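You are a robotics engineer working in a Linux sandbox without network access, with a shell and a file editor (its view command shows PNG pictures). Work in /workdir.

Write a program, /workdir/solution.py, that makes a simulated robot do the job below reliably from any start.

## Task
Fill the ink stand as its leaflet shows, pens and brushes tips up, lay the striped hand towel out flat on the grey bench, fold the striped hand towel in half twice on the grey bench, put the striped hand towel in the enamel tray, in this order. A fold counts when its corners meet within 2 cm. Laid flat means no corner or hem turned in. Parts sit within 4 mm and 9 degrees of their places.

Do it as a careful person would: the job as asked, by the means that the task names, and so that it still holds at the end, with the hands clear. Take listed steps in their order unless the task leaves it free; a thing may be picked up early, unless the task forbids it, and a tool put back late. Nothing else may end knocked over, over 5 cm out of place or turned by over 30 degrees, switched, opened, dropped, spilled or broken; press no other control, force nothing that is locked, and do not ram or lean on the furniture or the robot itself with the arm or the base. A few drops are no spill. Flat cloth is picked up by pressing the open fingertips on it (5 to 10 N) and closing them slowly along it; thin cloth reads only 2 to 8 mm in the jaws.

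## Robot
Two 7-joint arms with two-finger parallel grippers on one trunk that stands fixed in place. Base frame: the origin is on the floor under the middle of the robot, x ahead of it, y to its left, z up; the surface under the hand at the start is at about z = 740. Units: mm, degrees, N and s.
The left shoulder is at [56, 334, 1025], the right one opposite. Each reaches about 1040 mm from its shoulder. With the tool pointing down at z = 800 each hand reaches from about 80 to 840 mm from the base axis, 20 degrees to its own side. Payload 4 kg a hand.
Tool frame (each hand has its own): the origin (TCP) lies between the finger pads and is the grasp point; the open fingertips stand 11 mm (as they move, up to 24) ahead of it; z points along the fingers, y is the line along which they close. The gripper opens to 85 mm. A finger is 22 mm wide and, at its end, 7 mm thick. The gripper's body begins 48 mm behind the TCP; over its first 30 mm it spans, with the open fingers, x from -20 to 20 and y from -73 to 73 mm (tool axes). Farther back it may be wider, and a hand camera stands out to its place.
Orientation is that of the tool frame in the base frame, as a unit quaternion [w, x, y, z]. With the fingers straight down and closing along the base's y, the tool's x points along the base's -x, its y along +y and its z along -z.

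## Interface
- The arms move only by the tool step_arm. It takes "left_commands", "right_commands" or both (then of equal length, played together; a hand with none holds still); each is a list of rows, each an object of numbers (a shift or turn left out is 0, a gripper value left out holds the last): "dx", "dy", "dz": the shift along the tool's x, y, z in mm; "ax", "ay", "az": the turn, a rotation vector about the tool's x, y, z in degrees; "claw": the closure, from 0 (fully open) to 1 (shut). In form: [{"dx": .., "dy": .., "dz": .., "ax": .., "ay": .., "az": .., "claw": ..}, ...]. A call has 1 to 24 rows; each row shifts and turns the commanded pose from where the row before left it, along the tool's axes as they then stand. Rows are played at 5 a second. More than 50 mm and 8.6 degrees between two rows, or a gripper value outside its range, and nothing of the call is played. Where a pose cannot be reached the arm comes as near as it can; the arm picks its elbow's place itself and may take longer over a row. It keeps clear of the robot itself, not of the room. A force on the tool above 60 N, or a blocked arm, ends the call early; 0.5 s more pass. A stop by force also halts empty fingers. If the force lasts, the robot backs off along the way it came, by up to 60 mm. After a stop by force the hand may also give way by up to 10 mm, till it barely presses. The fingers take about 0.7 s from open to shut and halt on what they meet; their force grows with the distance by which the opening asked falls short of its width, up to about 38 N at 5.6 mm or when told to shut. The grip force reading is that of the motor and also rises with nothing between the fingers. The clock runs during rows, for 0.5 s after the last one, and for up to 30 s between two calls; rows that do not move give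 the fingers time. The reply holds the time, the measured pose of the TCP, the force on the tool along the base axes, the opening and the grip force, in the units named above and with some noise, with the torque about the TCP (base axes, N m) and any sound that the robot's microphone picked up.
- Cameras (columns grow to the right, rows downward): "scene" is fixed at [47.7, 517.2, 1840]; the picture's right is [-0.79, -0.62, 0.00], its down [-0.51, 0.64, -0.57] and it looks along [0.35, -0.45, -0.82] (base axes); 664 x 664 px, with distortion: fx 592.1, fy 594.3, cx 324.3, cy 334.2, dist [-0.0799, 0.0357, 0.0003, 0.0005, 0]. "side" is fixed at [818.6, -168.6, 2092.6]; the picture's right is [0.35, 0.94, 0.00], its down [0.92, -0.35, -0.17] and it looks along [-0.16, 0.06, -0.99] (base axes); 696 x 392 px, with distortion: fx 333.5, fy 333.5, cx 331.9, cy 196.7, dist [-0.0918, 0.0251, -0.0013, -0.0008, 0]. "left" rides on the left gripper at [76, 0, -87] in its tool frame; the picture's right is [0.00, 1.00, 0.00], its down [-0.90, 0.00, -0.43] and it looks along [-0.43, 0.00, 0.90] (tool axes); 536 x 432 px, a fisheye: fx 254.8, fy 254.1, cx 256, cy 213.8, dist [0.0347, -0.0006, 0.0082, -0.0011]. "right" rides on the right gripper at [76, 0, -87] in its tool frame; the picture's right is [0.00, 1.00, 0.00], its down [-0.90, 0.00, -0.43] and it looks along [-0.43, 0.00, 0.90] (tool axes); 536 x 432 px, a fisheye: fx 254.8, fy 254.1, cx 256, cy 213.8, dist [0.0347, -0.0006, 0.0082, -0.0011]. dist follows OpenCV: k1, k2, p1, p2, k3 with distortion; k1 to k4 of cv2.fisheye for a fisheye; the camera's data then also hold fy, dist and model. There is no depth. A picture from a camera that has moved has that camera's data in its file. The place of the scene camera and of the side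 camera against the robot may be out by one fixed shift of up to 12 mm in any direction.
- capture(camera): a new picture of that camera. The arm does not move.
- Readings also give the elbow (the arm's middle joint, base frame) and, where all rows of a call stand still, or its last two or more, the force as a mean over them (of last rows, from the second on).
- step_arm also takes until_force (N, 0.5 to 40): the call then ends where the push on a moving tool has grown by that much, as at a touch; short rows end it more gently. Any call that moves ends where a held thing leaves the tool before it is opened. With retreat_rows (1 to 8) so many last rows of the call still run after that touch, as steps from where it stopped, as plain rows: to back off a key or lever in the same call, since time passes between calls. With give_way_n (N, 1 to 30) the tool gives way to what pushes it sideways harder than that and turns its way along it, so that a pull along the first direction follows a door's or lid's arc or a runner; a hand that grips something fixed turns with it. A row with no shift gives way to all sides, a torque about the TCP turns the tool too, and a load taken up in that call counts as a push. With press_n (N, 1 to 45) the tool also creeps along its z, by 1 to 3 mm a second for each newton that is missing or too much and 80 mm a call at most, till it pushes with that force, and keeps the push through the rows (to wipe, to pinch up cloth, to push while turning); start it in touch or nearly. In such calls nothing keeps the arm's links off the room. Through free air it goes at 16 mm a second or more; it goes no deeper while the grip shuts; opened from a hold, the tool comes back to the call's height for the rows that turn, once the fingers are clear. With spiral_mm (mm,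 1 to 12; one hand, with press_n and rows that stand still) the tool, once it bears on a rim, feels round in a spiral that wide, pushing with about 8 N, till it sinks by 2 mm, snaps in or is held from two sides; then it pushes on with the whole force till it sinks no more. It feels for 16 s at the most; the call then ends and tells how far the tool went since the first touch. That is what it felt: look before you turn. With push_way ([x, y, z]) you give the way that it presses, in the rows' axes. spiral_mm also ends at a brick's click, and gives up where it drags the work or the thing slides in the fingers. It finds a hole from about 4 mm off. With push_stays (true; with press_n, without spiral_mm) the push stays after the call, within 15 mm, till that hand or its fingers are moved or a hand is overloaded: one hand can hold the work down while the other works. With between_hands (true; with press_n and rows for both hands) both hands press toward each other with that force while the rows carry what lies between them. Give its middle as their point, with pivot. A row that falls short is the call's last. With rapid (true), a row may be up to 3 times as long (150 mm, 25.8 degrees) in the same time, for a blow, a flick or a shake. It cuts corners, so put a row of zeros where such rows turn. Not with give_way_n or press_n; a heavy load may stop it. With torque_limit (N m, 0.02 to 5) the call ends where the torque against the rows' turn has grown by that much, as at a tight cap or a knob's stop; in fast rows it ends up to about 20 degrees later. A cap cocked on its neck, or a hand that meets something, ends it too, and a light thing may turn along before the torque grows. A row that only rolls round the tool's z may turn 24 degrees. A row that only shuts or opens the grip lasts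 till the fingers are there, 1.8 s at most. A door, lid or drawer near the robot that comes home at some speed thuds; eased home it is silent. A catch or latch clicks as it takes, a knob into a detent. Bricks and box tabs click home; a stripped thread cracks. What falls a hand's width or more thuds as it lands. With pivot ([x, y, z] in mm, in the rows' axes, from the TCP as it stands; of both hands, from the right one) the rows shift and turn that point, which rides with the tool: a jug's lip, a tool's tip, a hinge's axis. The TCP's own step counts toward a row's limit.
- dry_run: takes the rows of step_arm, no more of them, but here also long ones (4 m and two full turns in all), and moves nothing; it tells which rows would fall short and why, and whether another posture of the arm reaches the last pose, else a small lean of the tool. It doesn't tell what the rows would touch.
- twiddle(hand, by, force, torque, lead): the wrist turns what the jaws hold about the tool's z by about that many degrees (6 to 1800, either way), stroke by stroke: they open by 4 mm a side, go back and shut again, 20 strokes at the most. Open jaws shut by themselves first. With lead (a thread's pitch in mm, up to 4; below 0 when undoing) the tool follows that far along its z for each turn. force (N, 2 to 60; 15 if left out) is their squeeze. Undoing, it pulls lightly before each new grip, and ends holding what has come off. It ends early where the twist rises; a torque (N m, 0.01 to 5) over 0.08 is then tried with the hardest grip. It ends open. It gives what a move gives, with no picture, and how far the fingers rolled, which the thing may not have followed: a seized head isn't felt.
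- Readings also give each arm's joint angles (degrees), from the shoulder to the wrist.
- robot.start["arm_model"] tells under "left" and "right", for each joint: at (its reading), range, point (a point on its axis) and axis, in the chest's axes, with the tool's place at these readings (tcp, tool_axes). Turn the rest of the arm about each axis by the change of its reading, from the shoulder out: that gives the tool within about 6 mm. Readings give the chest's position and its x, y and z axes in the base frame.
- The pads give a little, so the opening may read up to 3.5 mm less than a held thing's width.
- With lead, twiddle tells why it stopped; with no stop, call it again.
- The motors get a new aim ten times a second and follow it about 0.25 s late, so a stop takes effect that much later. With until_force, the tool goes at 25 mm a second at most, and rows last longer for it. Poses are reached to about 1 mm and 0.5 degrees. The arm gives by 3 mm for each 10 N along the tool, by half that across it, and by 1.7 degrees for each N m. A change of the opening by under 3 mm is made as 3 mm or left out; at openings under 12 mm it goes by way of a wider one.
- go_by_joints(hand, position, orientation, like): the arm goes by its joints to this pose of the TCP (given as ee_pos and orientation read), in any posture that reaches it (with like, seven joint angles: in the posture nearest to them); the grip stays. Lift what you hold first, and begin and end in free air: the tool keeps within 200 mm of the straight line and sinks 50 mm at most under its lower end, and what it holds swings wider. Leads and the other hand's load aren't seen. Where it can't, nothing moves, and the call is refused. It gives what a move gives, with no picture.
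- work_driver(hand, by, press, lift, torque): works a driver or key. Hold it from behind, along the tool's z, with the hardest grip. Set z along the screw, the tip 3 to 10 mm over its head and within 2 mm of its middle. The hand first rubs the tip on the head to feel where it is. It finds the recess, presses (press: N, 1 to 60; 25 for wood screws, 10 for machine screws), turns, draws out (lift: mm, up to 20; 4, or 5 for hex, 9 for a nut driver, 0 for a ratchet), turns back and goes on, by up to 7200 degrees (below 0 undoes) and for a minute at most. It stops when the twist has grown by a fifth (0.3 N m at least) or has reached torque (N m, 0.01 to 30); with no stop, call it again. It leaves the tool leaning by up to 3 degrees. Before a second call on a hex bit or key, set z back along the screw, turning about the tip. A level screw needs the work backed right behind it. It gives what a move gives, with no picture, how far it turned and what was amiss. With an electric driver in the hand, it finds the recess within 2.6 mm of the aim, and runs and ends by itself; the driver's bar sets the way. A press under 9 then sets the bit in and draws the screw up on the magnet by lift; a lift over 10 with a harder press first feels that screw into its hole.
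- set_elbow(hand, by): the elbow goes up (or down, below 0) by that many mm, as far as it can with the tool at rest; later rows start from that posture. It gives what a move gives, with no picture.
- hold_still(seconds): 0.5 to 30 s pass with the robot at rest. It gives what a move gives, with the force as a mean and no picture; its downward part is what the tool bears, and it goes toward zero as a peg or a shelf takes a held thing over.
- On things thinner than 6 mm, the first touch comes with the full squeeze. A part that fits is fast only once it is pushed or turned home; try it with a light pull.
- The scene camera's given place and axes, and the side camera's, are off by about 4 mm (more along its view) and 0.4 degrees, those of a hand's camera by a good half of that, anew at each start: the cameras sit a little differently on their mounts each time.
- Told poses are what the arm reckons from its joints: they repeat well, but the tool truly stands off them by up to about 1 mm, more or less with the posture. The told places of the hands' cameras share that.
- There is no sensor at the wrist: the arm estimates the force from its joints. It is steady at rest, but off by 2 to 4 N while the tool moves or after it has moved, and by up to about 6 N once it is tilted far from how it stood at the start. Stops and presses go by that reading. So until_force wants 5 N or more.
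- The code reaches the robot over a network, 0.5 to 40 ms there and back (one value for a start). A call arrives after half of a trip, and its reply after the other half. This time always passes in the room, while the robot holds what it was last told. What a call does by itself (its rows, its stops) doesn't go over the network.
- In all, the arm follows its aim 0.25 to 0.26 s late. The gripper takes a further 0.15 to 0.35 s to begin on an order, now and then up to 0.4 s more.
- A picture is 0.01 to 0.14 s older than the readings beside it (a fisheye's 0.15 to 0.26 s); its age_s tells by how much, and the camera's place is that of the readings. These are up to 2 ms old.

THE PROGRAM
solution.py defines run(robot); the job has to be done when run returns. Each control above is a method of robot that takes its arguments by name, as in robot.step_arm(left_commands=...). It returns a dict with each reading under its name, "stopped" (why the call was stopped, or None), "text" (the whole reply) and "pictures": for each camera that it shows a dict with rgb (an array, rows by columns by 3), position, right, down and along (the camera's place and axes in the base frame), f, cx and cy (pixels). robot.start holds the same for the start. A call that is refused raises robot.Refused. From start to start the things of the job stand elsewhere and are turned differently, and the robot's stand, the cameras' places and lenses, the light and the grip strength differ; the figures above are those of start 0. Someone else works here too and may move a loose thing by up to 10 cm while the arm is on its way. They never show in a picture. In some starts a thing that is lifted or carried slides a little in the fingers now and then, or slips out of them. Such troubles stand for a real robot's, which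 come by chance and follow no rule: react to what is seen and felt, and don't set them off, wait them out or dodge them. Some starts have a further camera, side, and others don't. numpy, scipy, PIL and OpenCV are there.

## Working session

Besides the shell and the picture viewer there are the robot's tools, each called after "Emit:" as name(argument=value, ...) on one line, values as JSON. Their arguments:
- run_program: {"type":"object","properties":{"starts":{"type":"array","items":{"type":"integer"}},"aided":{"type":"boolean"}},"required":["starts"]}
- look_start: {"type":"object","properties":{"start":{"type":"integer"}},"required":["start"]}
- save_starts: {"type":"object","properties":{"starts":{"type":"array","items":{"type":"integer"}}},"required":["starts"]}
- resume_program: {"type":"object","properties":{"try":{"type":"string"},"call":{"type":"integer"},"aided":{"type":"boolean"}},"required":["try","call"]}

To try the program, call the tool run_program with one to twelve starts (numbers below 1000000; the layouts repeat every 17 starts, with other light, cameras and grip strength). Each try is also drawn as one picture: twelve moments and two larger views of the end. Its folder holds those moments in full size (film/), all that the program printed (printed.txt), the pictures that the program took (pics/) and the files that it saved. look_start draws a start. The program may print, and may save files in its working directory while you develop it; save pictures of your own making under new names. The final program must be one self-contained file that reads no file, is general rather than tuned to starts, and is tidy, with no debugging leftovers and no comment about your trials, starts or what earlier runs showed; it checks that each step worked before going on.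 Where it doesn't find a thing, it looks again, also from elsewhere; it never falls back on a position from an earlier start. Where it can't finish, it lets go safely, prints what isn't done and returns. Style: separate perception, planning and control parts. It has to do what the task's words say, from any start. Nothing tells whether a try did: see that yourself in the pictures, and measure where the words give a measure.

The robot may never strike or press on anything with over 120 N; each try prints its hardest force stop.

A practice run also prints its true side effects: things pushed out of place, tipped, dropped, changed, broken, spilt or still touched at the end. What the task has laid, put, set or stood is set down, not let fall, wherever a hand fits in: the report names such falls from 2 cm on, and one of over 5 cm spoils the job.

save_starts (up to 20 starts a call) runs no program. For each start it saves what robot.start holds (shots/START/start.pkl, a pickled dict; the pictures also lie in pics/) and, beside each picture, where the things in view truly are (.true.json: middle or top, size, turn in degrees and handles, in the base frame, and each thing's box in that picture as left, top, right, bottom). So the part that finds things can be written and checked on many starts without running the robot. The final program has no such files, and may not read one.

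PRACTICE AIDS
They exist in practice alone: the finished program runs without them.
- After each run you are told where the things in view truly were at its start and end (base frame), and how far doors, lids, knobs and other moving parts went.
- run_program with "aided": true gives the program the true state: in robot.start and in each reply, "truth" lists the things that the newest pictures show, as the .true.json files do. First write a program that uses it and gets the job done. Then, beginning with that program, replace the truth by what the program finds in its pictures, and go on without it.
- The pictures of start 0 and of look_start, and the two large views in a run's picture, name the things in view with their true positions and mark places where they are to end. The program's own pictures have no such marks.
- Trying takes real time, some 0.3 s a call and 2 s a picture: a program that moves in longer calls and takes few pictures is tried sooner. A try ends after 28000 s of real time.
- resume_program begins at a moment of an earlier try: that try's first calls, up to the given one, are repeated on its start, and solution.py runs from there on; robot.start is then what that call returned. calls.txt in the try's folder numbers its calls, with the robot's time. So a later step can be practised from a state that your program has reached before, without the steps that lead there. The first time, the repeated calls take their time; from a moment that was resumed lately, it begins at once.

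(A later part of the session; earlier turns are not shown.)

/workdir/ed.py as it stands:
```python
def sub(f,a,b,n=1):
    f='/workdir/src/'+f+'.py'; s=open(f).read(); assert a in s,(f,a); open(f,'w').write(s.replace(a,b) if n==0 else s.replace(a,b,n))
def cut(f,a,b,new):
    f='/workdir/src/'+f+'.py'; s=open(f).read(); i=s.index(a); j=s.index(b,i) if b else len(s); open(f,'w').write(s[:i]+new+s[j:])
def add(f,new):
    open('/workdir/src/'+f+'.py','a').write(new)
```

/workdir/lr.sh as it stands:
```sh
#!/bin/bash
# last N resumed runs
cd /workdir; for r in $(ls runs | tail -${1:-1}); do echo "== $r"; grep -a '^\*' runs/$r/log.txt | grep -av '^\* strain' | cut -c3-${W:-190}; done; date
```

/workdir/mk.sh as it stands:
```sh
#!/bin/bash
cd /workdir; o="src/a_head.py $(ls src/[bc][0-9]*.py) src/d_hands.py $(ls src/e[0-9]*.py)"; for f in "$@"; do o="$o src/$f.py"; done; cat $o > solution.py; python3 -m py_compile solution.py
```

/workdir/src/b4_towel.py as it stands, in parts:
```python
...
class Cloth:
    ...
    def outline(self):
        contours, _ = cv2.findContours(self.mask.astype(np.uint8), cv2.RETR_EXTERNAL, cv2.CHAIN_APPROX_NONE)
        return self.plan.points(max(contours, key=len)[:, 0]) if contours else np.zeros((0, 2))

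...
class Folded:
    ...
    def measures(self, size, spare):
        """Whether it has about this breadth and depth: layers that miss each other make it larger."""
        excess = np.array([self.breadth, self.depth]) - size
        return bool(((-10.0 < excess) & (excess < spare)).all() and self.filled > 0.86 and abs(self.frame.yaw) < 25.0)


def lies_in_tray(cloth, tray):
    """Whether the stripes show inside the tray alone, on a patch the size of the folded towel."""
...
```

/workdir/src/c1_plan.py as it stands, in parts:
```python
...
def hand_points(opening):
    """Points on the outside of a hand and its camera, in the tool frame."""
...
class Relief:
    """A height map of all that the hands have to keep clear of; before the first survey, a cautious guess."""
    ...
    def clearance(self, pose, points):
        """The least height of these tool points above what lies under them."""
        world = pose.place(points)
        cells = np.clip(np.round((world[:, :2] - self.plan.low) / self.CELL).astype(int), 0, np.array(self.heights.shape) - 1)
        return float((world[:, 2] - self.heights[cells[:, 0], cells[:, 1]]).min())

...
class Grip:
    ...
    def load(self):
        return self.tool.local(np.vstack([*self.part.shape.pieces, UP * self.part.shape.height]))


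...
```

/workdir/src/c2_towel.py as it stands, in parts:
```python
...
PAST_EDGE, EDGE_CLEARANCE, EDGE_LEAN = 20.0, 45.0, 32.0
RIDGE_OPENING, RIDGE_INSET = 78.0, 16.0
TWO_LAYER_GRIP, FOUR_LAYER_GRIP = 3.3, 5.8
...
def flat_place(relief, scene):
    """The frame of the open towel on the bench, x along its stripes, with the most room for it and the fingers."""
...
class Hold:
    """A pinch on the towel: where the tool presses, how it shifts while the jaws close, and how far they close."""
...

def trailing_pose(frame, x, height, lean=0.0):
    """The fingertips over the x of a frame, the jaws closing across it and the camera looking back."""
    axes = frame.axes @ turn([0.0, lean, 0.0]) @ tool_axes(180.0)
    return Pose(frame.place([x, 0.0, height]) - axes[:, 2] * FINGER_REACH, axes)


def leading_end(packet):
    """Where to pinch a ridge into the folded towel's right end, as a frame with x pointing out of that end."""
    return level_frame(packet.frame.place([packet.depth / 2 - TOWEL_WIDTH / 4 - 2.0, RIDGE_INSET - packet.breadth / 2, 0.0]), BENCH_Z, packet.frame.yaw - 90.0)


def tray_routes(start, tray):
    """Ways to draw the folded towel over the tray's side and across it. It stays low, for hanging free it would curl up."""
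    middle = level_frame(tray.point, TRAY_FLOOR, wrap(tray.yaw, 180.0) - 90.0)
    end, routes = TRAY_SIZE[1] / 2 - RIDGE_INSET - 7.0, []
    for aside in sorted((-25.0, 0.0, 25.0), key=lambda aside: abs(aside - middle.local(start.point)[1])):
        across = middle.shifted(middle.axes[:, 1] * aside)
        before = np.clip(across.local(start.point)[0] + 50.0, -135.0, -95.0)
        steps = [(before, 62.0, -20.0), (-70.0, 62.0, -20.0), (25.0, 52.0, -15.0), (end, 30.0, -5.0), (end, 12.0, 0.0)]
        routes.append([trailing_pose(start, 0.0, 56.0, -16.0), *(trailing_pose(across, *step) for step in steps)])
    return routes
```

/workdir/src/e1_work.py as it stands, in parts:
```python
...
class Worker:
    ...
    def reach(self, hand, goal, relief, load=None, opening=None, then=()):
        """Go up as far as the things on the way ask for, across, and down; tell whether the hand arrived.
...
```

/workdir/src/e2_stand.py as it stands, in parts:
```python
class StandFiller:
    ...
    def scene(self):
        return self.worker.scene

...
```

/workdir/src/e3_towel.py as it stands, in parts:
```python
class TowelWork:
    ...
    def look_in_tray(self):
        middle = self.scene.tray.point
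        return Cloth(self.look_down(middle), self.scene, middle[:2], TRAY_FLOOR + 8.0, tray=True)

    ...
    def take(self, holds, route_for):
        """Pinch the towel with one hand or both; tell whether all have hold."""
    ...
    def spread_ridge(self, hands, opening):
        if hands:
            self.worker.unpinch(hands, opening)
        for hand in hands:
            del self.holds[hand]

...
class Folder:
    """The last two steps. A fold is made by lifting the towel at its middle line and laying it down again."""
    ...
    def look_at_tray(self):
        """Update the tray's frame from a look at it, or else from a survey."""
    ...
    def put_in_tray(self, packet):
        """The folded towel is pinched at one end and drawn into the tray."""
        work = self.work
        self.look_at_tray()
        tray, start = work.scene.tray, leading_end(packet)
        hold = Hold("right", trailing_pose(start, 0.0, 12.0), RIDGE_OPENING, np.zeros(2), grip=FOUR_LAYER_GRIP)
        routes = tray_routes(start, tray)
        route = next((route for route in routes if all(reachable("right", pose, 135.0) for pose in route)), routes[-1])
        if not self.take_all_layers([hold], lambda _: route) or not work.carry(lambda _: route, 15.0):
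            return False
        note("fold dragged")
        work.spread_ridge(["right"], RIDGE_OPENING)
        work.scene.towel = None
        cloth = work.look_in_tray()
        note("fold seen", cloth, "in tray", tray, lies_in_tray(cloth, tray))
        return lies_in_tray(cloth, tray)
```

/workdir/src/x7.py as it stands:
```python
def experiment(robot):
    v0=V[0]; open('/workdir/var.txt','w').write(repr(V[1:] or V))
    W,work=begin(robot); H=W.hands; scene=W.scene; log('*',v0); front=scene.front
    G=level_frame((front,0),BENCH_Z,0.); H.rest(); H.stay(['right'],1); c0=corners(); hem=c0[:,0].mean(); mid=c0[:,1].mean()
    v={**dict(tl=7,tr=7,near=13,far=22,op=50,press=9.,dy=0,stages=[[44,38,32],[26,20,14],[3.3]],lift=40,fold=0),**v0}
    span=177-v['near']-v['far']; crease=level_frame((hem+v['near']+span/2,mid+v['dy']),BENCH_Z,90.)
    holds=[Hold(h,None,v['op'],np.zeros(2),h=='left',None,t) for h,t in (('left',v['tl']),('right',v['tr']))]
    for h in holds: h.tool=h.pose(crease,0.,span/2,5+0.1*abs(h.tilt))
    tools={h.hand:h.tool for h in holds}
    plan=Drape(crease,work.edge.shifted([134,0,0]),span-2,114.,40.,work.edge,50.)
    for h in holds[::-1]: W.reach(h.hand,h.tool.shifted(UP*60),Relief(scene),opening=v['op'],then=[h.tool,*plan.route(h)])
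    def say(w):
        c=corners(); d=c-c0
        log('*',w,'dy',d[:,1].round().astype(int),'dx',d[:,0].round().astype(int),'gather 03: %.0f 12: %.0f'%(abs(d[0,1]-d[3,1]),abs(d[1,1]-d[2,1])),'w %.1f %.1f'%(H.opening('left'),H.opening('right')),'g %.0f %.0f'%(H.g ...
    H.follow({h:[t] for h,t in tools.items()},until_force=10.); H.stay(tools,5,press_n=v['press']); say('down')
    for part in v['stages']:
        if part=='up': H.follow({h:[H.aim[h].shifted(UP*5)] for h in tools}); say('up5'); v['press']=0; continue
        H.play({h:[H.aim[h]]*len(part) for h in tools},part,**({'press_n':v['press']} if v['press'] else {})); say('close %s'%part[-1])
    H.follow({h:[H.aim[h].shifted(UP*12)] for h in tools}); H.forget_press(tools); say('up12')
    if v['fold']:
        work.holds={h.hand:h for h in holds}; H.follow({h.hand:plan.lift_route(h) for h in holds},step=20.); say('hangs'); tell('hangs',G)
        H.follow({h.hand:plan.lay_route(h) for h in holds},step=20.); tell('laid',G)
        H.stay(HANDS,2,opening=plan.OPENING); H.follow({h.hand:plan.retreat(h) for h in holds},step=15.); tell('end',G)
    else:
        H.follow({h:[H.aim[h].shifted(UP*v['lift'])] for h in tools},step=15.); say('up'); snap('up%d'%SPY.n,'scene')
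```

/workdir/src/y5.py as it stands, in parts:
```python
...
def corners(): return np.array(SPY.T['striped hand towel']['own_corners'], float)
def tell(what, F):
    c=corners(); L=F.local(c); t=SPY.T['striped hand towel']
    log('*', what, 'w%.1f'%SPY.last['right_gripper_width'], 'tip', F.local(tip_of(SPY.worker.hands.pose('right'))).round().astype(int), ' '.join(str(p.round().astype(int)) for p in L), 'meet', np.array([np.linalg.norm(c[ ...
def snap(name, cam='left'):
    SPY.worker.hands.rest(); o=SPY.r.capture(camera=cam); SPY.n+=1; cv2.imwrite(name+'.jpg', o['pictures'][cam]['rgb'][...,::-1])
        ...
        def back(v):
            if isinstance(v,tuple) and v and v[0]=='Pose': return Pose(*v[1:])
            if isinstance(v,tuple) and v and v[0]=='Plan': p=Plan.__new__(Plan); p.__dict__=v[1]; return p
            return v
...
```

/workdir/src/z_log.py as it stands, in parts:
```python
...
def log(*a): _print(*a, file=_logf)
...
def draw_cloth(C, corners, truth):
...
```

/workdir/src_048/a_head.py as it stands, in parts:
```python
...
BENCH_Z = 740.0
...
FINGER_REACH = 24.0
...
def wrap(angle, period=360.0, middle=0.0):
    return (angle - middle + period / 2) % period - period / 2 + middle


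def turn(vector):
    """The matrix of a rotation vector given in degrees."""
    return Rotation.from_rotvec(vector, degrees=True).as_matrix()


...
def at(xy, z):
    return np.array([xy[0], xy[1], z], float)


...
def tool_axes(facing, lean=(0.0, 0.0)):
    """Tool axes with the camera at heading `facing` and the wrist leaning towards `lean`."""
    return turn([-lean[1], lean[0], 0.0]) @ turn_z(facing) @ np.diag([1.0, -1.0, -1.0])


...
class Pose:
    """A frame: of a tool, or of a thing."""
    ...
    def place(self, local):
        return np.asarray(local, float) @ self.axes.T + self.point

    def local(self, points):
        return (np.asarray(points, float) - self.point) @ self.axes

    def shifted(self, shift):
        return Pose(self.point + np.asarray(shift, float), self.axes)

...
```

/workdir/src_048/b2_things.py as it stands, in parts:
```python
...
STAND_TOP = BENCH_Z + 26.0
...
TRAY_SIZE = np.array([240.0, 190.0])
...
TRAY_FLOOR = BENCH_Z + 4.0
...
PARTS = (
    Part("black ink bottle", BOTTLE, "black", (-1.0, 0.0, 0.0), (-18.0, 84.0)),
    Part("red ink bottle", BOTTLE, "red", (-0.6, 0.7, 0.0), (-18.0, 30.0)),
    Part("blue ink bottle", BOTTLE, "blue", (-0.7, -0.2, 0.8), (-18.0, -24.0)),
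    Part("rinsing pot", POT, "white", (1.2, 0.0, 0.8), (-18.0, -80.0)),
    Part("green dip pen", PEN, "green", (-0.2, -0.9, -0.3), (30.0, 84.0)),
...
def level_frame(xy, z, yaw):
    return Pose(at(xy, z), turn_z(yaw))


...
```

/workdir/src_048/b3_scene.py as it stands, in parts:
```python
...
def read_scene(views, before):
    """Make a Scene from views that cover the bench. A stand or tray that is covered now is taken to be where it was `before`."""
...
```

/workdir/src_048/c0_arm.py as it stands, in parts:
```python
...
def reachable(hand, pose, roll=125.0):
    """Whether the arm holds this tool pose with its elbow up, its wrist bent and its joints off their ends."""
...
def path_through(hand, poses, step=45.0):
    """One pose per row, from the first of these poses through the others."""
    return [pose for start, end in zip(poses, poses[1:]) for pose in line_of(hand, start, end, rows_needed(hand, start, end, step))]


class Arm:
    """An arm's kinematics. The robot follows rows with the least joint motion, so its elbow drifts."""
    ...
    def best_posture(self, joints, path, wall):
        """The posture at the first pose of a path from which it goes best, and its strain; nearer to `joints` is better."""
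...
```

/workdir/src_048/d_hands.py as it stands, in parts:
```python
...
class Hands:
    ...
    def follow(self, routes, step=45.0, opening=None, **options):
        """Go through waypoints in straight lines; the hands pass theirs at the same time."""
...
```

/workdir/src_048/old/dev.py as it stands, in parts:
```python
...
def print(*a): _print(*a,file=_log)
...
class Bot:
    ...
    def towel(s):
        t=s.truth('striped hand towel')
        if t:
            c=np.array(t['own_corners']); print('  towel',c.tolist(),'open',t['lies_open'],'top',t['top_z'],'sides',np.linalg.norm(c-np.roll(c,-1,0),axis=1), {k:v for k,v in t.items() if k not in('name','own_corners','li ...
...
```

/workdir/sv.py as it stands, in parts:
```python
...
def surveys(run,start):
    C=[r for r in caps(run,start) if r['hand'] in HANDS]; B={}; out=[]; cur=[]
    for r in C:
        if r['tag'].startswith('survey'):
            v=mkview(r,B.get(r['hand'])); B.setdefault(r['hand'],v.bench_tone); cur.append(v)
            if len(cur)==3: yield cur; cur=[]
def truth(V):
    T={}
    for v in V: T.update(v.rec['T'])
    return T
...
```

```bash
cd /workdir; cat src/c0_arm.py; sed -n 1,175p src/c1_plan.py
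```

```text
# --------------------------------------------------------------------------------------
# Planning: the arms' paths and postures
# --------------------------------------------------------------------------------------

UPPER_ARM, FOREARM, HAND_LENGTH = 421.0, 314.0, 309.0


def shoulder(hand):
    return np.array([60.0, 335.0 * SIDE[hand], 1025.0])


def wrist_roll(hand, pose):
    """How far the camera is turned from the way the arm points."""
    pointing = heading(pose.point - pose.axes[:, 2] * HAND_LENGTH - shoulder(hand))
    return abs(facing_and_lean(hand, pose.axes)[0] - pointing)


def swivel_axes(hand, span):
    """Across the line from shoulder to wrist: the way up, and the way outward."""
    top = unit(UP - unit(span) * unit(span)[2])
    return np.array([top, SIDE[hand] * np.cross(top, unit(span))])


def upper_arm(hand, span, swivel):
    """The line from shoulder to elbow, with the elbow swung outward by `swivel`."""
    cos = np.clip((UPPER_ARM ** 2 + span @ span - FOREARM ** 2) / (2 * UPPER_ARM * np.linalg.norm(span)), -1.0, 1.0)
    return UPPER_ARM * (unit(span) * cos + way(swivel) @ swivel_axes(hand, span) * np.sqrt(1.0 - cos ** 2))


def reachable(hand, pose, roll=125.0):
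    """Whether the arm holds this tool pose with its elbow up, its wrist bent and its joints off their ends."""
    span = pose.point - pose.axes[:, 2] * HAND_LENGTH - shoulder(hand)
    if not 262.0 < np.linalg.norm(span) < 715.0 or wrist_roll(hand, pose) > roll:
        return False
    for swivel in (20.0, -15.0, 45.0):
        upper = upper_arm(hand, span, swivel)
        hinge = np.cross(span - upper, pose.axes[:, 2])
        if (24.0 < angle_between(span - upper, pose.axes[:, 2]) < 110.0 and angle_between(hinge, np.cross(upper, span)) < 115.0
                and angle_between(hinge, -pose.axes[:, 1]) < 148.0):
            return True
    return False


def line_of(hand, start, end, rows):
    """Tool poses on the way from one to another, with the roll kept inside the wrist's range."""
    first, last = facing_and_lean(hand, start.axes), facing_and_lean(hand, end.axes)
    poses = []
    for share in np.arange(1, rows + 1) / rows:
        angles = first + (last - first) * share
        poses.append(Pose(start.point + (end.point - start.point) * share, tool_axes(angles[0], angles[1:])))
    return poses


def rows_needed(hand, start, end, step):
    change = facing_and_lean(hand, end.axes) - facing_and_lean(hand, start.axes)
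    swing = np.hypot(abs(change[0]) + 0.5 * np.linalg.norm(change[1:]), np.linalg.norm(change[1:]))
    return int(max(1, np.ceil(np.linalg.norm(end.point - start.point) / step), np.ceil(swing / 8.0)))


def path_through(hand, poses, step=45.0):
    """One pose per row, from the first of these poses through the others."""
    return [pose for start, end in zip(poses, poses[1:]) for pose in line_of(hand, start, end, rows_needed(hand, start, end, step))]


class Arm:
    """An arm's kinematics. The robot follows rows with the least joint motion, so its elbow drifts."""

    def __init__(self, start, hand):
        model = start["arm_model"][hand]
        chest = Pose(np.array(start["chest position"], float), np.array(start["chest axes"], float).T)
        self.hand, self.told, self.limits = hand, np.array(model["at"], float), np.array(model["range"], float)
        self.points, self.axes = chest.place(model["point"]), np.array(model["axis"], float) @ chest.axes.T
        self.tool = Pose(chest.place(model["tcp"]), chest.axes @ np.array(model["tool_axes"], float).T)

    def links(self, joints):
        """The tool's pose, and a point on each joint's axis with its direction."""
        frame, points, axes = Pose(np.zeros(3), np.eye(3)), [], []
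        for point, axis, swing in zip(self.points, self.axes, turn(self.axes * (joints - self.told)[:, None])):
            points.append(frame.place(point))
            axes.append(frame.axes @ axis)
            frame = Pose(frame.place(point - swing @ point), frame.axes @ swing)
        return Pose(frame.place(self.tool.point), frame.axes @ self.tool.axes), np.array(points), np.array(axes)

    def followed(self, joints, goal):
        """The joints after a short move of the tool to `goal`."""
        for _ in range(3):
            tool, points, axes = self.links(joints)
            jacobian = np.vstack([np.cross(axes, tool.point - points).T / 1000.0, axes.T])
            miss = np.r_[(goal.point - tool.point) / 1000.0, Rotation.from_matrix(goal.axes @ tool.axes.T).as_rotvec()]
            joints = joints + np.degrees(jacobian.T @ np.linalg.solve(jacobian @ jacobian.T + 1e-4 * np.eye(6), miss))
        return joints

    def posture(self, pose, swivel):
        """The joints for a tool pose, with the elbow swung outward by `swivel`."""
        span = pose.point - pose.axes[:, 2] * HAND_LENGTH - self.points[1]
        upper = upper_arm(self.hand, span, swivel)
        wanted = [UP, upper, span - upper, pose.axes[:, 2], pose.axes[:, 0]]
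        joints = np.zeros(7)
        joints[1::2] = [angle_between(*wanted[index:index + 2]) for index in range(3)]
        for index in range(4):
            tool, points, axes = self.links(joints)
            now, goal, axis = (points[3] - points[1], points[5] - points[3], tool.axes[:, 2], tool.axes[:, 0])[index], wanted[index + 1], axes[2 * index]
            joints[2 * index] = heading([now @ goal - (now @ axis) * (goal @ axis), np.cross(now, goal) @ axis])
        return self.followed(joints, pose)

    def strain(self, joints, path, wall):
        """How near a path comes to the joints' ends, the wall or a straight wrist. Under 0 it is easy, from 10 on it would fail."""
        worst = -10.0
        for pose in path:
            joints = self.followed(joints, pose)
            tool, points, _ = self.links(joints)
            swivel = heading(swivel_axes(self.hand, points[5] - points[1]) @ (points[3] - points[1]))
            slack = np.minimum(joints - self.limits[:, 0], self.limits[:, 1] - joints) * [0.4, 1.0, 0.4, 2.0, 0.4, 2.0, 0.4]
            worst = max(worst, 11.0 - slack.min(), 0.25 * (wall + 125.0 - points[3, 1]), 0.25 * (abs(swivel - 15.0) - 38.0),
                        0.9 * (16.0 - joints[5]), 3.0 * np.linalg.norm(tool.point - pose.point) - 10.0)
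            if worst > 40.0:
                break
        return float(worst)

    def best_posture(self, joints, path, wall):
        """The posture at the first pose of a path from which it goes best, and its strain; nearer to `joints` is better."""
        postures = [self.posture(path[0], swivel) for swivel in (20.0, 5.0, 35.0, -10.0, 48.0, -22.0)]
        strains = [self.strain(posture, path, wall) for posture in postures]
        best = np.argmin([max(strain, -3.0) + 0.02 * abs(posture - joints).max() + 0.2 * index
                          for index, (strain, posture) in enumerate(zip(strains, postures))])
        return postures[best], strains[best]


# --------------------------------------------------------------------------------------
# Planning: clearance and grips
# --------------------------------------------------------------------------------------

def hand_points(opening):
    """Points on the outside of a hand and its camera, in the tool frame."""
    half, tip = opening / 2, FINGER_REACH - 13.0 * (opening / 85.0) ** 3
    finger = np.vstack([box_points((-11, half, tip - 38), (11, half + 7, tip), 3),
                        box_points((-15, half, tip - 62), (15, half + 26, tip - 42), 3),
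                        box_points((-20, 10, -78), (20, 50 + half * 0.55, -52), 3)])
    body = [ring_points(radius, z, 10) for radius, z in ((39, -85), (40, -110), (44, -140), (46, -180), (46, -230), (50, -300))]
    return np.vstack([finger, finger * [1, -1, 1], *body, CAMERA_MOUNT + box_points((-21, -21, -26), (21, 21, 14), 3)])


class Relief:
    """A height map of all that the hands have to keep clear of; before the first survey, a cautious guess."""

    CELL = 4.0

    def __init__(self, scene, without=None, towel=True):
        self.plan = plan = Plan([], (60.0, -1000.0), (1150.0, 760.0), BENCH_Z, self.CELL)
        if scene is None:
            self.heights, self.wall = BENCH_Z + np.where(plan.xy[..., 0] < 640.0, 190.0, 290.0), -650.0
            return
        bench = scene.resample(scene.bench, plan)
        known = np.zeros(bench.shape, bool)
        heights = np.full(bench.shape, BENCH_Z, np.float32)

        def add(mask, top):
            heights[mask] = np.maximum(heights, top)[mask]
            known[grown(mask, 14 / self.CELL)] = True

        if scene.board is not None:
            add(plan.inside(footprint(scene.board, scene.board_size)), BOARD_TOP)
        if scene.tray is not None:
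            floor = plan.inside(footprint(scene.tray, TRAY_SIZE - 30.0))
            add(floor, TRAY_FLOOR)
            add(plan.inside(footprint(scene.tray, TRAY_SIZE + 6.0)) & ~floor, TRAY_TOP)
        if scene.stand is not None:
            add(plan.inside(footprint(scene.stand, STAND_SIZE + 4.0)), STAND_TOP)
            for part in scene.seated - {without}:
                seat = scene.seat_of(part)
                if part.shape is BOTTLE:
                    add(plan.inside(footprint(seat, (32.0, 32.0))), SEAT_Z + 39.0)
                add(plan.near(seat.point, {BOTTLE: 12.0, POT: 19.0, PEN: 10.0}[part.shape]), SEAT_Z + part.shape.height)
        for part, spots in scene.spots.items():
            if part.shape is not PEN and spots and part not in scene.seated:
                add(plan.near(spots[0], 27.0), BENCH_Z if part is without else scene.floor_under(spots[0]) + part.shape.height)
        if scene.towel is not None:
            cloth = scene.resample(scene.towel, plan)
            rise = np.minimum(85.0, 15.0 + 2.0 * self.CELL * ndimage.distance_transform_edt(cloth))
            add(cloth, BENCH_Z + rise * towel)
        if scene.leaflet is not None:
            local = scene.leaflet.local(np.dstack([plan.xy, heights]))
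            add((local[..., 0] > -5.0) & (local[..., 0] < 280.0) & (np.abs(local[..., 1]) < 225.0), BENCH_Z + np.minimum(2.05 * (local[..., 0] + 5.0), 275.0))
        add(opened(shrunk(bench, 3) & scene.resample(scene.plan.seen & ~scene.bare, plan) & ~known, 2), BENCH_Z + 50.0)
        self.wall = float(plan.xy[bench][:, 1].min())
        heights[plan.xy[..., 1] < self.wall + 30.0] = 2000.0
        self.heights = heights
        free = bench & (heights < BENCH_Z + 1.0) & scene.resample(scene.plan.seen, plan)
        self.room = (ndimage.distance_transform_edt(free) * self.CELL).astype(np.float32)

    def clearance(self, pose, points):
        """The least height of these tool points above what lies under them."""
        world = pose.place(points)
        cells = np.clip(np.round((world[:, :2] - self.plan.low) / self.CELL).astype(int), 0, np.array(self.heights.shape) - 1)
        return float((world[:, 2] - self.heights[cells[:, 0], cells[:, 1]]).min())

    def free_places(self, room, cost, count=150):
        """Bare places of the bench with so much room around them, the cheapest first."""
        places, rooms = self.plan.xy[::4, ::4].reshape(-1, 2), self.room[::4, ::4].ravel()
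        places, rooms = places[rooms >= room], rooms[rooms >= room]
        return places[np.argsort(cost(places, rooms))][:count]


def crossing_level(hand, start, goal, relief, points):
    """The height at which a hand can go straight from above one pose to above another."""
    across = path_through(hand, [start.at_height(BENCH_Z), start.at_height(BENCH_Z), goal.at_height(BENCH_Z)], 8.0)
    return BENCH_Z + 22.0 - min(relief.clearance(pose, points) for pose in across)


@dataclass
class Swing:
    """A crossing by the joints, and the strain on the way up to it and down from it."""
    leaving: Pose
    arrival: Pose
    joints: np.ndarray
    strain: float


def swing_route(arm, joints, start, goals, level, relief, points):
    """A way by the joints from above `start` to above the first goal, into the posture that suits all goals best."""
    for higher in (0.0, 30.0, 65.0, 110.0, 170.0):
        leaving, arrival = (pose.at_height(max(pose.point[2], level + higher)) for pose in (start, goals[0]))
        first = joints
        for pose in path_through(arm.hand, [start, leaving]):
            first = arm.followed(first, pose)
        last, strain = arm.best_posture(first, [arrival] + path_through(arm.hand, [arrival, *goals]), relief.wall)
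        swing = [arm.links(first + (last - first) * share)[0] for share in np.linspace(0.0, 1.0, 30)]
        if min(relief.clearance(pose, points) for pose in swing) > 20.0:
            return Swing(leaving, arrival, last, strain)
    return None


def camera_above(hand, point, height, facing, tilt=0.0):
    """The tool pose that puts its camera this high over a point, the wrist leaning away from the camera by `tilt`."""
    axes = tool_axes(facing, -tilt * way(facing))
    return Pose(at(point, BENCH_Z + height) - axes @ CAMERA_MOUNT, axes)


def viewpoint(hand, relief, point, height, facing=None, tilts=(0.0, 15.0, -12.0, 28.0), load=None):
    """A tool pose that is in reach and clear of things, with the camera over a point; None if there is none."""
    points = hand_points(85.0) if load is None else np.vstack([hand_points(20.0), load])
    if facing is None:
        facing = heading(at(point, 0.0) - shoulder(hand))
    for higher in (0.0, 50.0, 100.0, 160.0):
        for turned in (0.0, 40.0, -40.0, 80.0, -80.0, 115.0, -115.0):
            for tilt in tilts:
                pose = camera_above(hand, point, height + higher, facing + turned, tilt)
                if reachable(hand, pose) and relief.clearance(pose, points) > 20.0:
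                    return pose
    return None


@dataclass
class Grip:
    """A hand's hold on a part: the tool's frame in the part's frame."""
    hand: str
    part: Part
    tool: Pose
    opening: float
    end_seen: float = None

    def tool_for(self, frame):
        return Pose(frame.place(self.tool.point), frame.axes @ self.tool.axes)

    def part_in(self, tool):
        axes = tool.axes @ self.tool.axes.T
        return Pose(tool.point - axes @ self.tool.point, axes)

    @property
    def load(self):
        return self.tool.local(np.vstack([*self.part.shape.pieces, UP * self.part.shape.height]))


def on_its_side(frame):
    """The same axis as `frame`, rolled so that x points down and y is level."""
    axis = frame.axes[:, 2]
    level = unit(np.cross(UP, axis))
    return Pose(frame.point, np.array([np.cross(level, axis), level, axis]).T)


def standing_grips(hand, part, tilt=0.0):
    """From above, on the upper part of the body. With the wrist leaning away from the camera by `tilt`, the arm reaches farther."""
    return [Grip(hand, part, Pose(UP * 47.0, tool_axes(facing, -tilt * way(facing))), part.shape.width + 22.0)
            for facing in range(0, 360, 90 if part.shape is BOTTLE else 15)]


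def lying_grips(hand, part, frame, floor, slanted):
    """Across a lying part. A slanted grip comes from the side of its top, so that the hand can then stand it up."""
    grips = []
    for angle, flip in ((40.0, 1.0),) if slanted else ((90.0, 1.0), (90.0, -1.0)):
        cos, sin = way(angle)
        along = {(PEN, True): 62.0, (PEN, False): 60.0, (BOTTLE, True): 37.0, (BOTTLE, False): 20.0, (POT, True): 38.0, (POT, False): 26.0}[part.shape, slanted]
        axes = np.array([[-cos * flip, 0.0, -sin * flip], [0.0, flip, 0.0], [sin, 0.0, -cos]]).T
        lowest = -(frame.axes @ axes @ box_points((-11, 0, 0), (11, 0, FINGER_REACH)).T)[2].min()
        above = max(8.0, floor + 1.5 + lowest - frame.place(UP * (along - 11.0 * slanted))[2])
        grips.append(Grip(hand, part, Pose(np.array([-above, 0.0, along]), axes), part.shape.width + (16.0 if part.shape is PEN else 22.0)))
    return grips


def best_grip(grips, frame, relief, least=-1.0):
    """Of the grips in reach, the one with the most room for the hand and the least roll of the wrist."""
    scored = []
    for grip in grips:
```

```bash
cd /workdir; cp -r src src_054; cat > /tmp/e1.py <<'EOF'
from ed import *
cut('c2_towel','def trailing_pose',None,'''def trailing_pose(frame, x, height, lean=0.0):
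    """The fingertips over the x of a frame, the jaws closing across it and the camera looking back."""
    axes = frame.axes @ turn([0.0, lean, 0.0]) @ tool_axes(180.0)
    return Pose(frame.place([x, 0.0, height]) - axes[:, 2] * FINGER_REACH, axes)


def spine_of(packet):
    """The middle of the last crease, where all layers hang together, as a frame with x pointing out of the folded towel."""
    return level_frame(packet.frame.place([packet.depth / 2 - SPINE_INSET, 0.0, 0.0]), BENCH_Z, packet.frame.yaw)


def tray_routes(start, tray):
    """Ways to draw the folded towel round, over the tray's side and across it. It stays low, for hanging free it would curl up."""
    middle, routes = level_frame(tray.point, TRAY_FLOOR, wrap(tray.yaw, 180.0) - 90.0), []
    for aside in (0.0, 15.0, -15.0):
        across = middle.shifted(middle.axes[:, 1] * aside)
        before = across.place([-150.0, 0.0, 0.0])
        bend = start.place([max(50.0, start.local(before)[0]), 0.0, 0.0])
        curve = [level_frame((1 - share) ** 2 * start.point + 2 * share * (1 - share) * bend + share ** 2 * before, BENCH_Z,
                             start.yaw + (across.yaw - start.yaw) * share) for share in (0.0, 0.25, 0.5, 0.75)]
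        steps = [(-150.0, 56.0, -20.0), (-105.0, 76.0, -20.0), (-70.0, 76.0, -20.0), (15.0, 56.0, -15.0), (60.0, 30.0, -5.0), (60.0, 12.0, 0.0)]
        routes.append([*(trailing_pose(frame, 0.0, height, -12.0) for frame, height in zip(curve, (24.0, 28.0, 32.0, 40.0))),
                       *(trailing_pose(across, *step) for step in steps)])
    return routes
''')
sub('c2_towel','RIDGE_OPENING, RIDGE_INSET = 78.0, 16.0','SPINE_OPENING, SPINE_INSET = 50.0, 11.0')
sub('e3_towel','''        tray, start = work.scene.tray, leading_end(packet)
        hold = Hold("right", trailing_pose(start, 0.0, 12.0), RIDGE_OPENING, np.zeros(2), grip=FOUR_LAYER_GRIP)''','''        tray, start = work.scene.tray, spine_of(packet)
        hold = Hold("right", trailing_pose(start, 0.0, 12.0), SPINE_OPENING, np.zeros(2), grip=FOUR_LAYER_GRIP)''')
sub('e3_towel','work.spread_ridge(["right"], RIDGE_OPENING)','work.spread_ridge(["right"], SPINE_OPENING)')
EOF
python3 /tmp/e1.py; ./mk.sh; cat > k14.py <<'EOF'
from sv import *
D=pickle.load(open('v/surv.pkl','rb'))
for st in (0,1,2,3,4,7,8,10,11,12,13,14,16,26):
    V=next(surveys(D[st],st)); S=read_scene(V,None); T=truth(V)
    if S.stand is None: t=T['ink stand']; S.stand=level_frame(t['centre'],STAND_TOP,t['yaw']+90)
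    S.towel=None; S.seated=set(PARTS); S.spots={}
    S.bare=S.bench.copy()
    R=Relief(S,towel=False); P=flat_place(R,S)
    if S.tray is None: print(st,'no tray'); continue
    arm=Arm(pickle.load(open('shots/%d/start.pkl'%(st%17),'rb')),'right')
    start=level_frame((S.front+122,P.point[1]),BENCH_Z,0.)
    out=[]
    for r in tray_routes(start,S.tray):
        first=trailing_pose(start,0,12); path=path_through('right',[first,first,*r])
        j,s=arm.best_posture(np.zeros(7),path,R.wall)
        out.append('%s %.0f c%.0f'%(''.join('.' if reachable('right',p,180) else 'X' for p in r),s,min(R.clearance(p,hand_points(10)) for p in path[3:])))
    print(st,int(S.front),start.point[:2].astype(int),(S.tray.point-start.point)[:2].astype(int),int(wrap(S.tray.yaw,180)),*out,sep=' | ')
print(arm.limits)
EOF
python3 k14.py
```

```text
0 | 254 | [376 -28] | [  41 -318] | 9 | .......... -5 c12 | .......... -5 c12 | .......... -5 c12
1 | 198 | [ 320 -145] | [  37 -340] | -17 | .......... -2 c12 | .......... -2 c12 | .......... -2 c12
2 | 196 | [ 318 -107] | [  76 -299] | 0 | .......... -4 c12 | .......... -4 c12 | .......... -4 c12
3 | 200 | [ 322 -115] | [  34 -305] | 0 | .......... -4 c12 | .......... -4 c12 | .......... -4 c12
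4 | 252 | [ 374 -102] | [  38 -320] | -16 | .......... -3 c12 | .......... -3 c12 | .......... -3 c12
7 | 202 | [ 324 -205] | [  52 -321] | -2 | X......... 9 c12 | X......... 9 c12 | X......... 9 c12
8 | 300 | [ 422 -104] | [  44 -317] | 2 | .......... -5 c12 | .......... -5 c12 | .......... -5 c12
10 | 196 | [ 318 -117] | [  79 -315] | -8 | .......... -4 c12 | .......... -4 c12 | .......... -4 c12
11 | 194 | [ 316 -103] | [  37 -314] | 10 | .......... -4 c12 | .......... -4 c12 | .......... -3 c12
12 | 242 | [ 364 -149] | [  50 -319] | -12 | .......... -4 c12 | .......... -4 c12 | .......... -4 c12
13 | 198 | [ 320 -139] | [  60 -333] | 26 | ....XX.... 9 c12 | ....X..... 4 c12 | ....XXX... 15 c12
14 | 196 | [ 318 -107] | [  42 -305] | -3 | .......... -4 c12 | .......... -4 c12 | .......... -4 c12
16 | 204 | [326 -99] | [  37 -298] | -2 | .......... -4 c12 | .......... -4 c12 | .......... -4 c12
26 | 198 | [ 320 -182] | [  62 -309] | -10 | X......... 6 c12 | X......... 6 c12 | X......... 6 c12
[[-175.  175.]
 [-126.  126.]
 [-175.  175.]
 [   2.  145.]
 [-175.  175.]
 [-117.  117.]
 [-175.  175.]]
```

```bash
cd /workdir; cat > /tmp/e2.py <<'EOF'
from ed import *
cut('c2_towel','def tray_routes',None,'''def tray_route(start, tray):
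    """Draw the folded towel round, over the tray's side and across it. It stays low, for hanging free it would curl up."""
    across = level_frame(tray.point, TRAY_FLOOR, wrap(tray.yaw, 180.0) - 90.0)
    before = across.place([-150.0, 0.0, 0.0])
    bend = start.place([max(50.0, start.local(before)[0]), 0.0, 0.0])
    steps = [(level_frame((1 - share) ** 2 * start.point + 2 * share * (1 - share) * bend + share ** 2 * before, BENCH_Z,
                          start.yaw + (across.yaw - start.yaw) * share), 0.0, 24.0 + 24.0 * share, -16.0 * share) for share in (0.0, 0.25, 0.5, 0.75)]
    steps += [(across, *step) for step in ((-150.0, 56.0, -20.0), (-105.0, 76.0, -20.0), (-70.0, 76.0, -20.0), (15.0, 56.0, -15.0),
                                           (60.0, 30.0, -5.0), (60.0, 12.0, 0.0))]
    choices = [[trailing_pose(frame, x, height, lean + more) for more in (0.0, 6.0, 12.0, 18.0)] for frame, x, height, lean in steps]
    return [next((pose for pose in poses if reachable("right", pose, 180.0)), poses[0]) for poses in choices]
''')
sub('e3_towel','''        routes = tray_routes(start, tray)
        route = next((route for route in routes if all(reachable("right", pose, 135.0) for pose in route)), routes[-1])
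''','''        route = tray_route(start, tray)
''')
EOF
python3 /tmp/e2.py; ./mk.sh; sed -i 's/for r in tray_routes(start,S.tray):/for r in [tray_route(start,S.tray)]:/' k14.py; python3 k14.py | head -14
python3 - <<'EOF'
s=open('/workdir/src/x7.py').read()
s=s.replace("tell('end',G)\n","""tell('end',G)
        if v.get('tray'):
            work.holds={}; F=Folder(work); packet=F.outline(plan.end.place([-54,0,0])); log('* measures',packet.measures((177,128),(16,17)))
            F.look_at_tray(); tray=scene.tray; start=spine_of(packet); route=tray_route(start,tray); Tf=level_frame(tray.point,BENCH_Z,wrap(tray.yaw,180))
            hold=Hold('right',trailing_pose(start,0.,12.),v.get('top',50.),np.zeros(2),grip=v.get('tgrip',0.))
            log('* spine',G.local(start.point),start.yaw,'tray',G.local(tray.point),Tf.yaw)
            log('* held',work.take([hold],lambda _:route)); tell('pinched',Tf)
            W.reach('left',Pose(at(tray.point+[-40,330,0],1000),tool_axes(-90,(0,25))),Relief(scene)) if 0 else 0
            for a,b in ((0,4),(4,7),(7,10)):
                H.follow({'right':route[a:b]},step=15.); tell('drag%d'%b,Tf); snap('d%d'%b,'scene')
            work.spread_ridge(['right'],hold.opening); tell('let go',Tf); scene.towel=None; cloth=work.look_in_tray(); log('* in tray',lies_in_tray(cloth,tray)); cv2.imwrite('tray.jpg',draw_cloth(cloth,[],corners())[...,::-1])
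""")
open('/workdir/src/x8.py','w').write(s)
EOF
echo "[dict(fold=1,tray=1,op=56,near=16,far=9,stages=[[50,44,38,32,26,20,14],[6.2]]),dict(fold=1,tray=1,op=56,near=16,far=9,stages=[[50,44,38,32,26,20,14],[3.3]],tgrip=5.8)]" > var.txt; ./mk.sh z_log y5 x8
```

```text
0 | 254 | [376 -28] | [  41 -318] | 9 | .......... -5 c12
1 | 198 | [ 320 -145] | [  37 -340] | -17 | .......... -6 c12
2 | 196 | [ 318 -107] | [  76 -299] | 0 | .......... -6 c12
3 | 200 | [ 322 -115] | [  34 -305] | 0 | .......... -5 c12
4 | 252 | [ 374 -102] | [  38 -320] | -16 | .......... -5 c12
7 | 202 | [ 324 -205] | [  52 -321] | -2 | .......... -6 c12
8 | 300 | [ 422 -104] | [  44 -317] | 2 | .......... -5 c12
10 | 196 | [ 318 -117] | [  79 -315] | -8 | .......... -6 c12
11 | 194 | [ 316 -103] | [  37 -314] | 10 | .......... -4 c12
12 | 242 | [ 364 -149] | [  50 -319] | -12 | .......... -5 c12
13 | 198 | [ 320 -139] | [  60 -333] | 26 | .......... 1 c12
14 | 196 | [ 318 -107] | [  42 -305] | -3 | .......... -5 c12
16 | 204 | [326 -99] | [  37 -298] | -2 | .......... -5 c12
26 | 198 | [ 320 -182] | [  62 -309] | -10 | .......... -6 c12
```

Emit:
resume_program(try="049_start59", call=362, aided=true)

```text
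start 59: the program ran to its end; ended at 724 s after 45 calls; force stops 0; side effects: none; picture: runs/055_start59/film.png
truly, at the start (base frame, mm): ink stand middle [688.0, -97.0, 753.0], turned -109.0 degrees; black ink bottle middle [626.0, 167.0, 776.0], turned 43.0 degrees; red ink bottle middle [747.0, 168.0, 767.0], turned 107.0 degrees; blue ink bottle middle [570.0, 14.0, 767.0], turned -106.0 degrees; rinsing pot middle [509.0, 58.0, 766.0], turned -49.0 degrees; green dip pen middle [450.0, 214.0, 764.0], turned 0.0 degrees; orange dip pen middle [364.0, 214.0, 764.0], turned 0.0 degrees; purple ink brush middle [493.0, 214.0, 764.0], turned 0.0 degrees; yellow ink brush middle [407.0, 214.0, 764.0], turned 0.0 degrees; striped hand towel middle [506.0, -53.0, 758.0], its own corners [[443.0, -141.0, 742.0], [441.0, 3.0, 741.0], [492.0, -75.0, 795.0], [589.0, -147.0, 741.0]], 29% lying open; grey bench top [686.0, -116.0, 740.0], turned -90.0 degrees; towel tray top [464.0, -421.0, 744.0], turned -87.0 degrees; pen board middle [496.0, 214.0, 749.0], turned -90.0 degrees; ink stand leaflet middle [891.0, -104.0, 873.0], turned -93.0 degrees; enamel tray middle [464.0, -421.0, 752.0], turned -87.0 degrees
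truly, at the end (base frame, mm): ink stand middle [688.0, -99.0, 753.0], turned -110.0 degrees; black ink bottle middle [700.0, -15.0, 773.0], turned -20.0 degrees; red ink bottle middle [681.0, -65.0, 773.0], turned -20.0 degrees; blue ink bottle middle [664.0, -116.0, 773.0], turned 160.0 degrees; rinsing pot middle [644.0, -169.0, 772.0], turned -113.0 degrees; green dip pen middle [745.0, -31.0, 821.0], turned 99.0 degrees; orange dip pen middle [727.0, -81.0, 821.0], turned 130.0 degrees; purple ink brush middle [709.0, -132.0, 821.0], turned 70.0 degrees; yellow ink brush middle [690.0, -184.0, 821.0], turned 102.0 degrees; striped hand towel middle [470.0, -417.0, 755.0], its own corners [[477.0, -360.0, 745.0], [508.0, -357.0, 748.0], [525.0, -362.0, 746.0], [522.0, -377.0, 745.0]], 19% lying open; grey bench top [686.0, -116.0, 740.0], turned -90.0 degrees; towel tray top [464.0, -421.0, 744.0], turned -87.0 degrees; enamel tray middle [464.0, -421.0, 752.0], turned -87.0 degrees; pen board middle [496.0, 214.0, 749.0], turned -90.0 degrees
```

```bash
cd /workdir; W=220 ./lr.sh 1
```

```text
== 055_start59
{'fold': 1, 'tray': 1, 'op': 56, 'near': 16, 'far': 9, 'stages': [[50, 44, 38, 32, 26, 20, 14], [6.2]]}
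down dy [-1  0  0  0] dx [0 0 0 0] gather 03: 1 12: 0 w 57.2 56.4 g 3 1 z 22.9 top 8.0 cz [5 3 2 5]
close 14 dy [-28 -22  19  20] dx [-3  0  2  2] gather 03: 48 12: 41 w 14.4 13.7 g 3 2 z 27.7 top 23.0 cz [4 3 3 5]
close 6.2 dy [-36 -21  15  24] dx [-7  1  6  3] gather 03: 60 12: 36 w 16.0 5.5 g 0 4 z 27.4 top 26.0 cz [5 9 2 6]
up12 dy [-39 -23  23  33] dx [-15  -8  -7 -10] gather 03: 72 12: 46 w 5.5 5.5 g 8 3 z 32.9 top 30.0 cz [ 4 10  2  5]
hangs dy [-30 -33 224 215] dx [ -81  -71  -84 -101] gather 03: 245 12: 257 w 5.5 5.1 g 8 2 z 175.8 top 170.0 cz [55 43 42 58]
hangs w5.1 tip [ -45 -179  156] [-55  -6  55] [-49 -11  43] [-63 -11  42] [-77 -15  58] meet [23 14 14 21 16 32] top 170 0.09
laid w4.8 tip [ 133 -180   16] [38 -3  1] [ 25 -10   1] [23 -9  3] [ 34 -10   9] meet [11  3 14 12 16 12] top 29 0.25
end w22.0 tip [ 161 -180   91] [38 -4  1] [ 24 -10   1] [23 -9  3] [ 34 -11   9] meet [11  2 15 12 15 12] top 15 0.27
#20 t674 fold seen area 0.27 [386.2 -96.9] -0.9 187.6 138.7 92.9 meet [11  2 15 12 15 12] y [ -4 -10  -9 -11] x [38 24 23 34] | open 0.27 top 15 z [1 1 3 9]
measures True
spine [148.6 -97.8   0. ] -0.9240493774414062 tray [ 169.7 -420.8   25. ] 2.862405300140381
#29 t701 took {'right': (6.5, None)} r->c3:128 | open 0.24 top 37 z [1 1 4 9]
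held True
pinched w6.5 tip [ -6 323  14] [-92 422   1] [-107  419    1] [-106  420    4] [-94 416   9] meet [10  3 15 13 14 15] top 37 0.24
drag4 w6.5 tip [ 17 225  43] [ 67 337   1] [ 60 350   1] [ 60 350   4] [ 61 337   9] meet [10  3 15 14 15 15] top 57 0.22
drag7 w6.5 tip [ 0 70 81] [ 58 124   1] [ 71 134   1] [ 76 133   1] [ 68 129   1] meet [11  5 17  9 20  6] top 93 0.14
drag10 w6.5 tip [ -1 -60  17] [15 61  5] [45 62  7] [62 56  6] [58 42  5] meet [47 17 30 14 47 23] top 45 0.17
let go w50.0 tip [ -1 -59  51] [14 60  5] [45 62  8] [62 56  6] [58 41  5] meet [48 17 31 15 48 24] top 39 0.19
in tray False
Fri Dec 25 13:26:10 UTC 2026
```

```bash
cd /workdir; ls runs/055_start59; python3 - <<'EOF'
import cv2,numpy as np
r='runs/055_start59/'
ims=[cv2.imread(r+f) for f in ('d4.jpg','d7.jpg','d10.jpg')]
t=cv2.imread(r+'tray.jpg')
print(ims[0].shape,t.shape)
cv2.imwrite('v/a.jpg',np.hstack([cv2.resize(i[60:360,330:630],(600,600),interpolation=cv2.INTER_CUBIC) for i in ims]))
EOF
```

```text
calls.txt
cap020.pkl
cap023.pkl
cap045.pkl
d10.jpg
d4.jpg
d7.jpg
film
film.png
i020.jpg
log.txt
pics
printed.txt
solution.py
tray.jpg
(664, 664, 3) (400, 540, 3)
```

View /workdir/v/a.jpg

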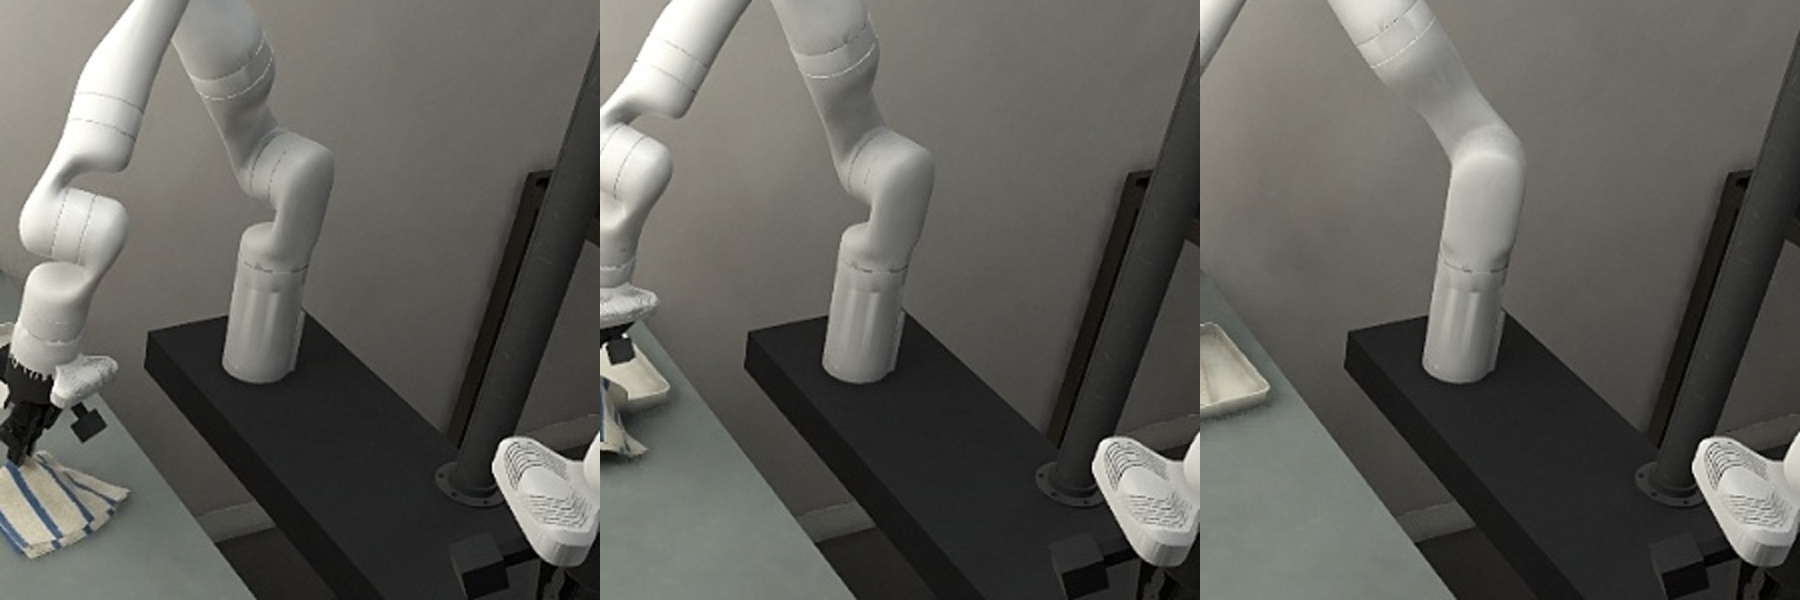

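View /workdir/runs/055_start59/tray.jpg

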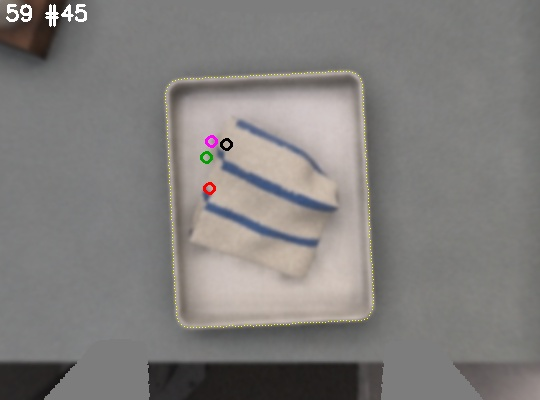

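```bash
cd /workdir; cat > /tmp/e3.py <<'EOF'
from ed import *
cut('c2_towel','def spine_of',None,'''def leading_end(packet):
    """Where to gather the folded towel's right end, as a frame with x pointing out of it. One finger is at the last crease,
    where all layers hang together."""
    local = [packet.depth / 2 - RIDGE_OPENING / 2 - 3.0, RIDGE_INSET - packet.breadth / 2, 0.0]
    return level_frame(packet.frame.place(local), BENCH_Z, packet.frame.yaw - 90.0)


def tray_route(start, tray):
    """Draw the folded towel over the tray's side and across it, askew as it trails. It stays low, for hanging free it would curl up."""
    across = level_frame(tray.point, TRAY_FLOOR, wrap(tray.yaw, 180.0) - 90.0)
    end, slope = TRAY_SIZE[1] / 2 - RIDGE_INSET - 7.0, 0.25
    aside = np.clip(across.local(start.point)[1] + slope * (end - across.local(start.point)[0]), 10.0, 50.0)
    before = np.clip(across.local(start.point)[0] + 50.0, -135.0, -95.0)
    steps = [(before, 62.0, -20.0), (-70.0, 62.0, -20.0), (25.0, 52.0, -15.0), (end, 30.0, -5.0), (end, 12.0, 0.0)]
    choices = [[trailing_pose(start, 0.0, 56.0, lean) for lean in (-16.0, -8.0, 0.0)]]
    choices += [[trailing_pose(across.shifted(across.axes[:, 1] * (aside - slope * (end - x))), x, height, lean + more) for more in (0.0, 8.0, 16.0)]
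                for x, height, lean in steps]
    return [next((pose for pose in poses if reachable("right", pose, 180.0)), poses[0]) for poses in choices]
''')
sub('c2_towel','SPINE_OPENING, SPINE_INSET = 50.0, 11.0','RIDGE_OPENING, RIDGE_INSET = 80.0, 16.0')
sub('e3_towel','spine_of(packet)','leading_end(packet)')
sub('e3_towel','SPINE_OPENING','RIDGE_OPENING',0)
sub('x8','spine_of(packet)','leading_end(packet)')
sub('x8',"v.get('top',50.)","v.get('top',80.)")
sub('x8',"((0,4),(4,7),(7,10))","((0,2),(2,4),(4,6))")
sub('x8',"snap('d%d'%b,'scene')","snap('d%d'%b,'right')")
EOF
python3 /tmp/e3.py; ./mk.sh; sed -i 's/start=level_frame((S.front+122,P.point\[1\]),BENCH_Z,0.)/start=level_frame((S.front+100,P.point[1]-72),BENCH_Z,-90.)/' k14.py; python3 k14.py | head -14
echo "[dict(fold=1,tray=1,op=56,near=16,far=9,stages=[[50,44,38,32,26,20,14],'up',[0,0]])]" > var.txt; ./mk.sh z_log y5 x8
```

```text
0 | 254 | [ 354 -100] | [  63 -246] | 9 | ...... -7 c-9
1 | 198 | [ 298 -217] | [  59 -268] | -17 | ...... -1 c-9
2 | 196 | [ 296 -179] | [  98 -227] | 0 | ...... -7 c12
3 | 200 | [ 300 -187] | [  56 -233] | 0 | ...... -6 c-9
4 | 252 | [ 352 -174] | [  60 -248] | -16 | ...... -8 c-9
7 | 202 | [ 302 -277] | [  74 -249] | -2 | ...... 4 c-9
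8 | 300 | [ 400 -176] | [  66 -245] | 2 | ...... -7 c-9
10 | 196 | [ 296 -189] | [ 101 -243] | -8 | ...... -5 c-9
11 | 194 | [ 294 -175] | [  59 -242] | 10 | ...... -6 c-9
12 | 242 | [ 342 -221] | [  72 -247] | -12 | ...... -8 c-9
13 | 198 | [ 298 -211] | [  82 -261] | 26 | ...... -1 c-9
14 | 196 | [ 296 -179] | [  64 -233] | -3 | ...... -7 c-9
16 | 204 | [ 304 -171] | [  59 -226] | -2 | ...... -7 c12
26 | 198 | [ 298 -254] | [  84 -237] | -10 | ...... 3 c-9
```

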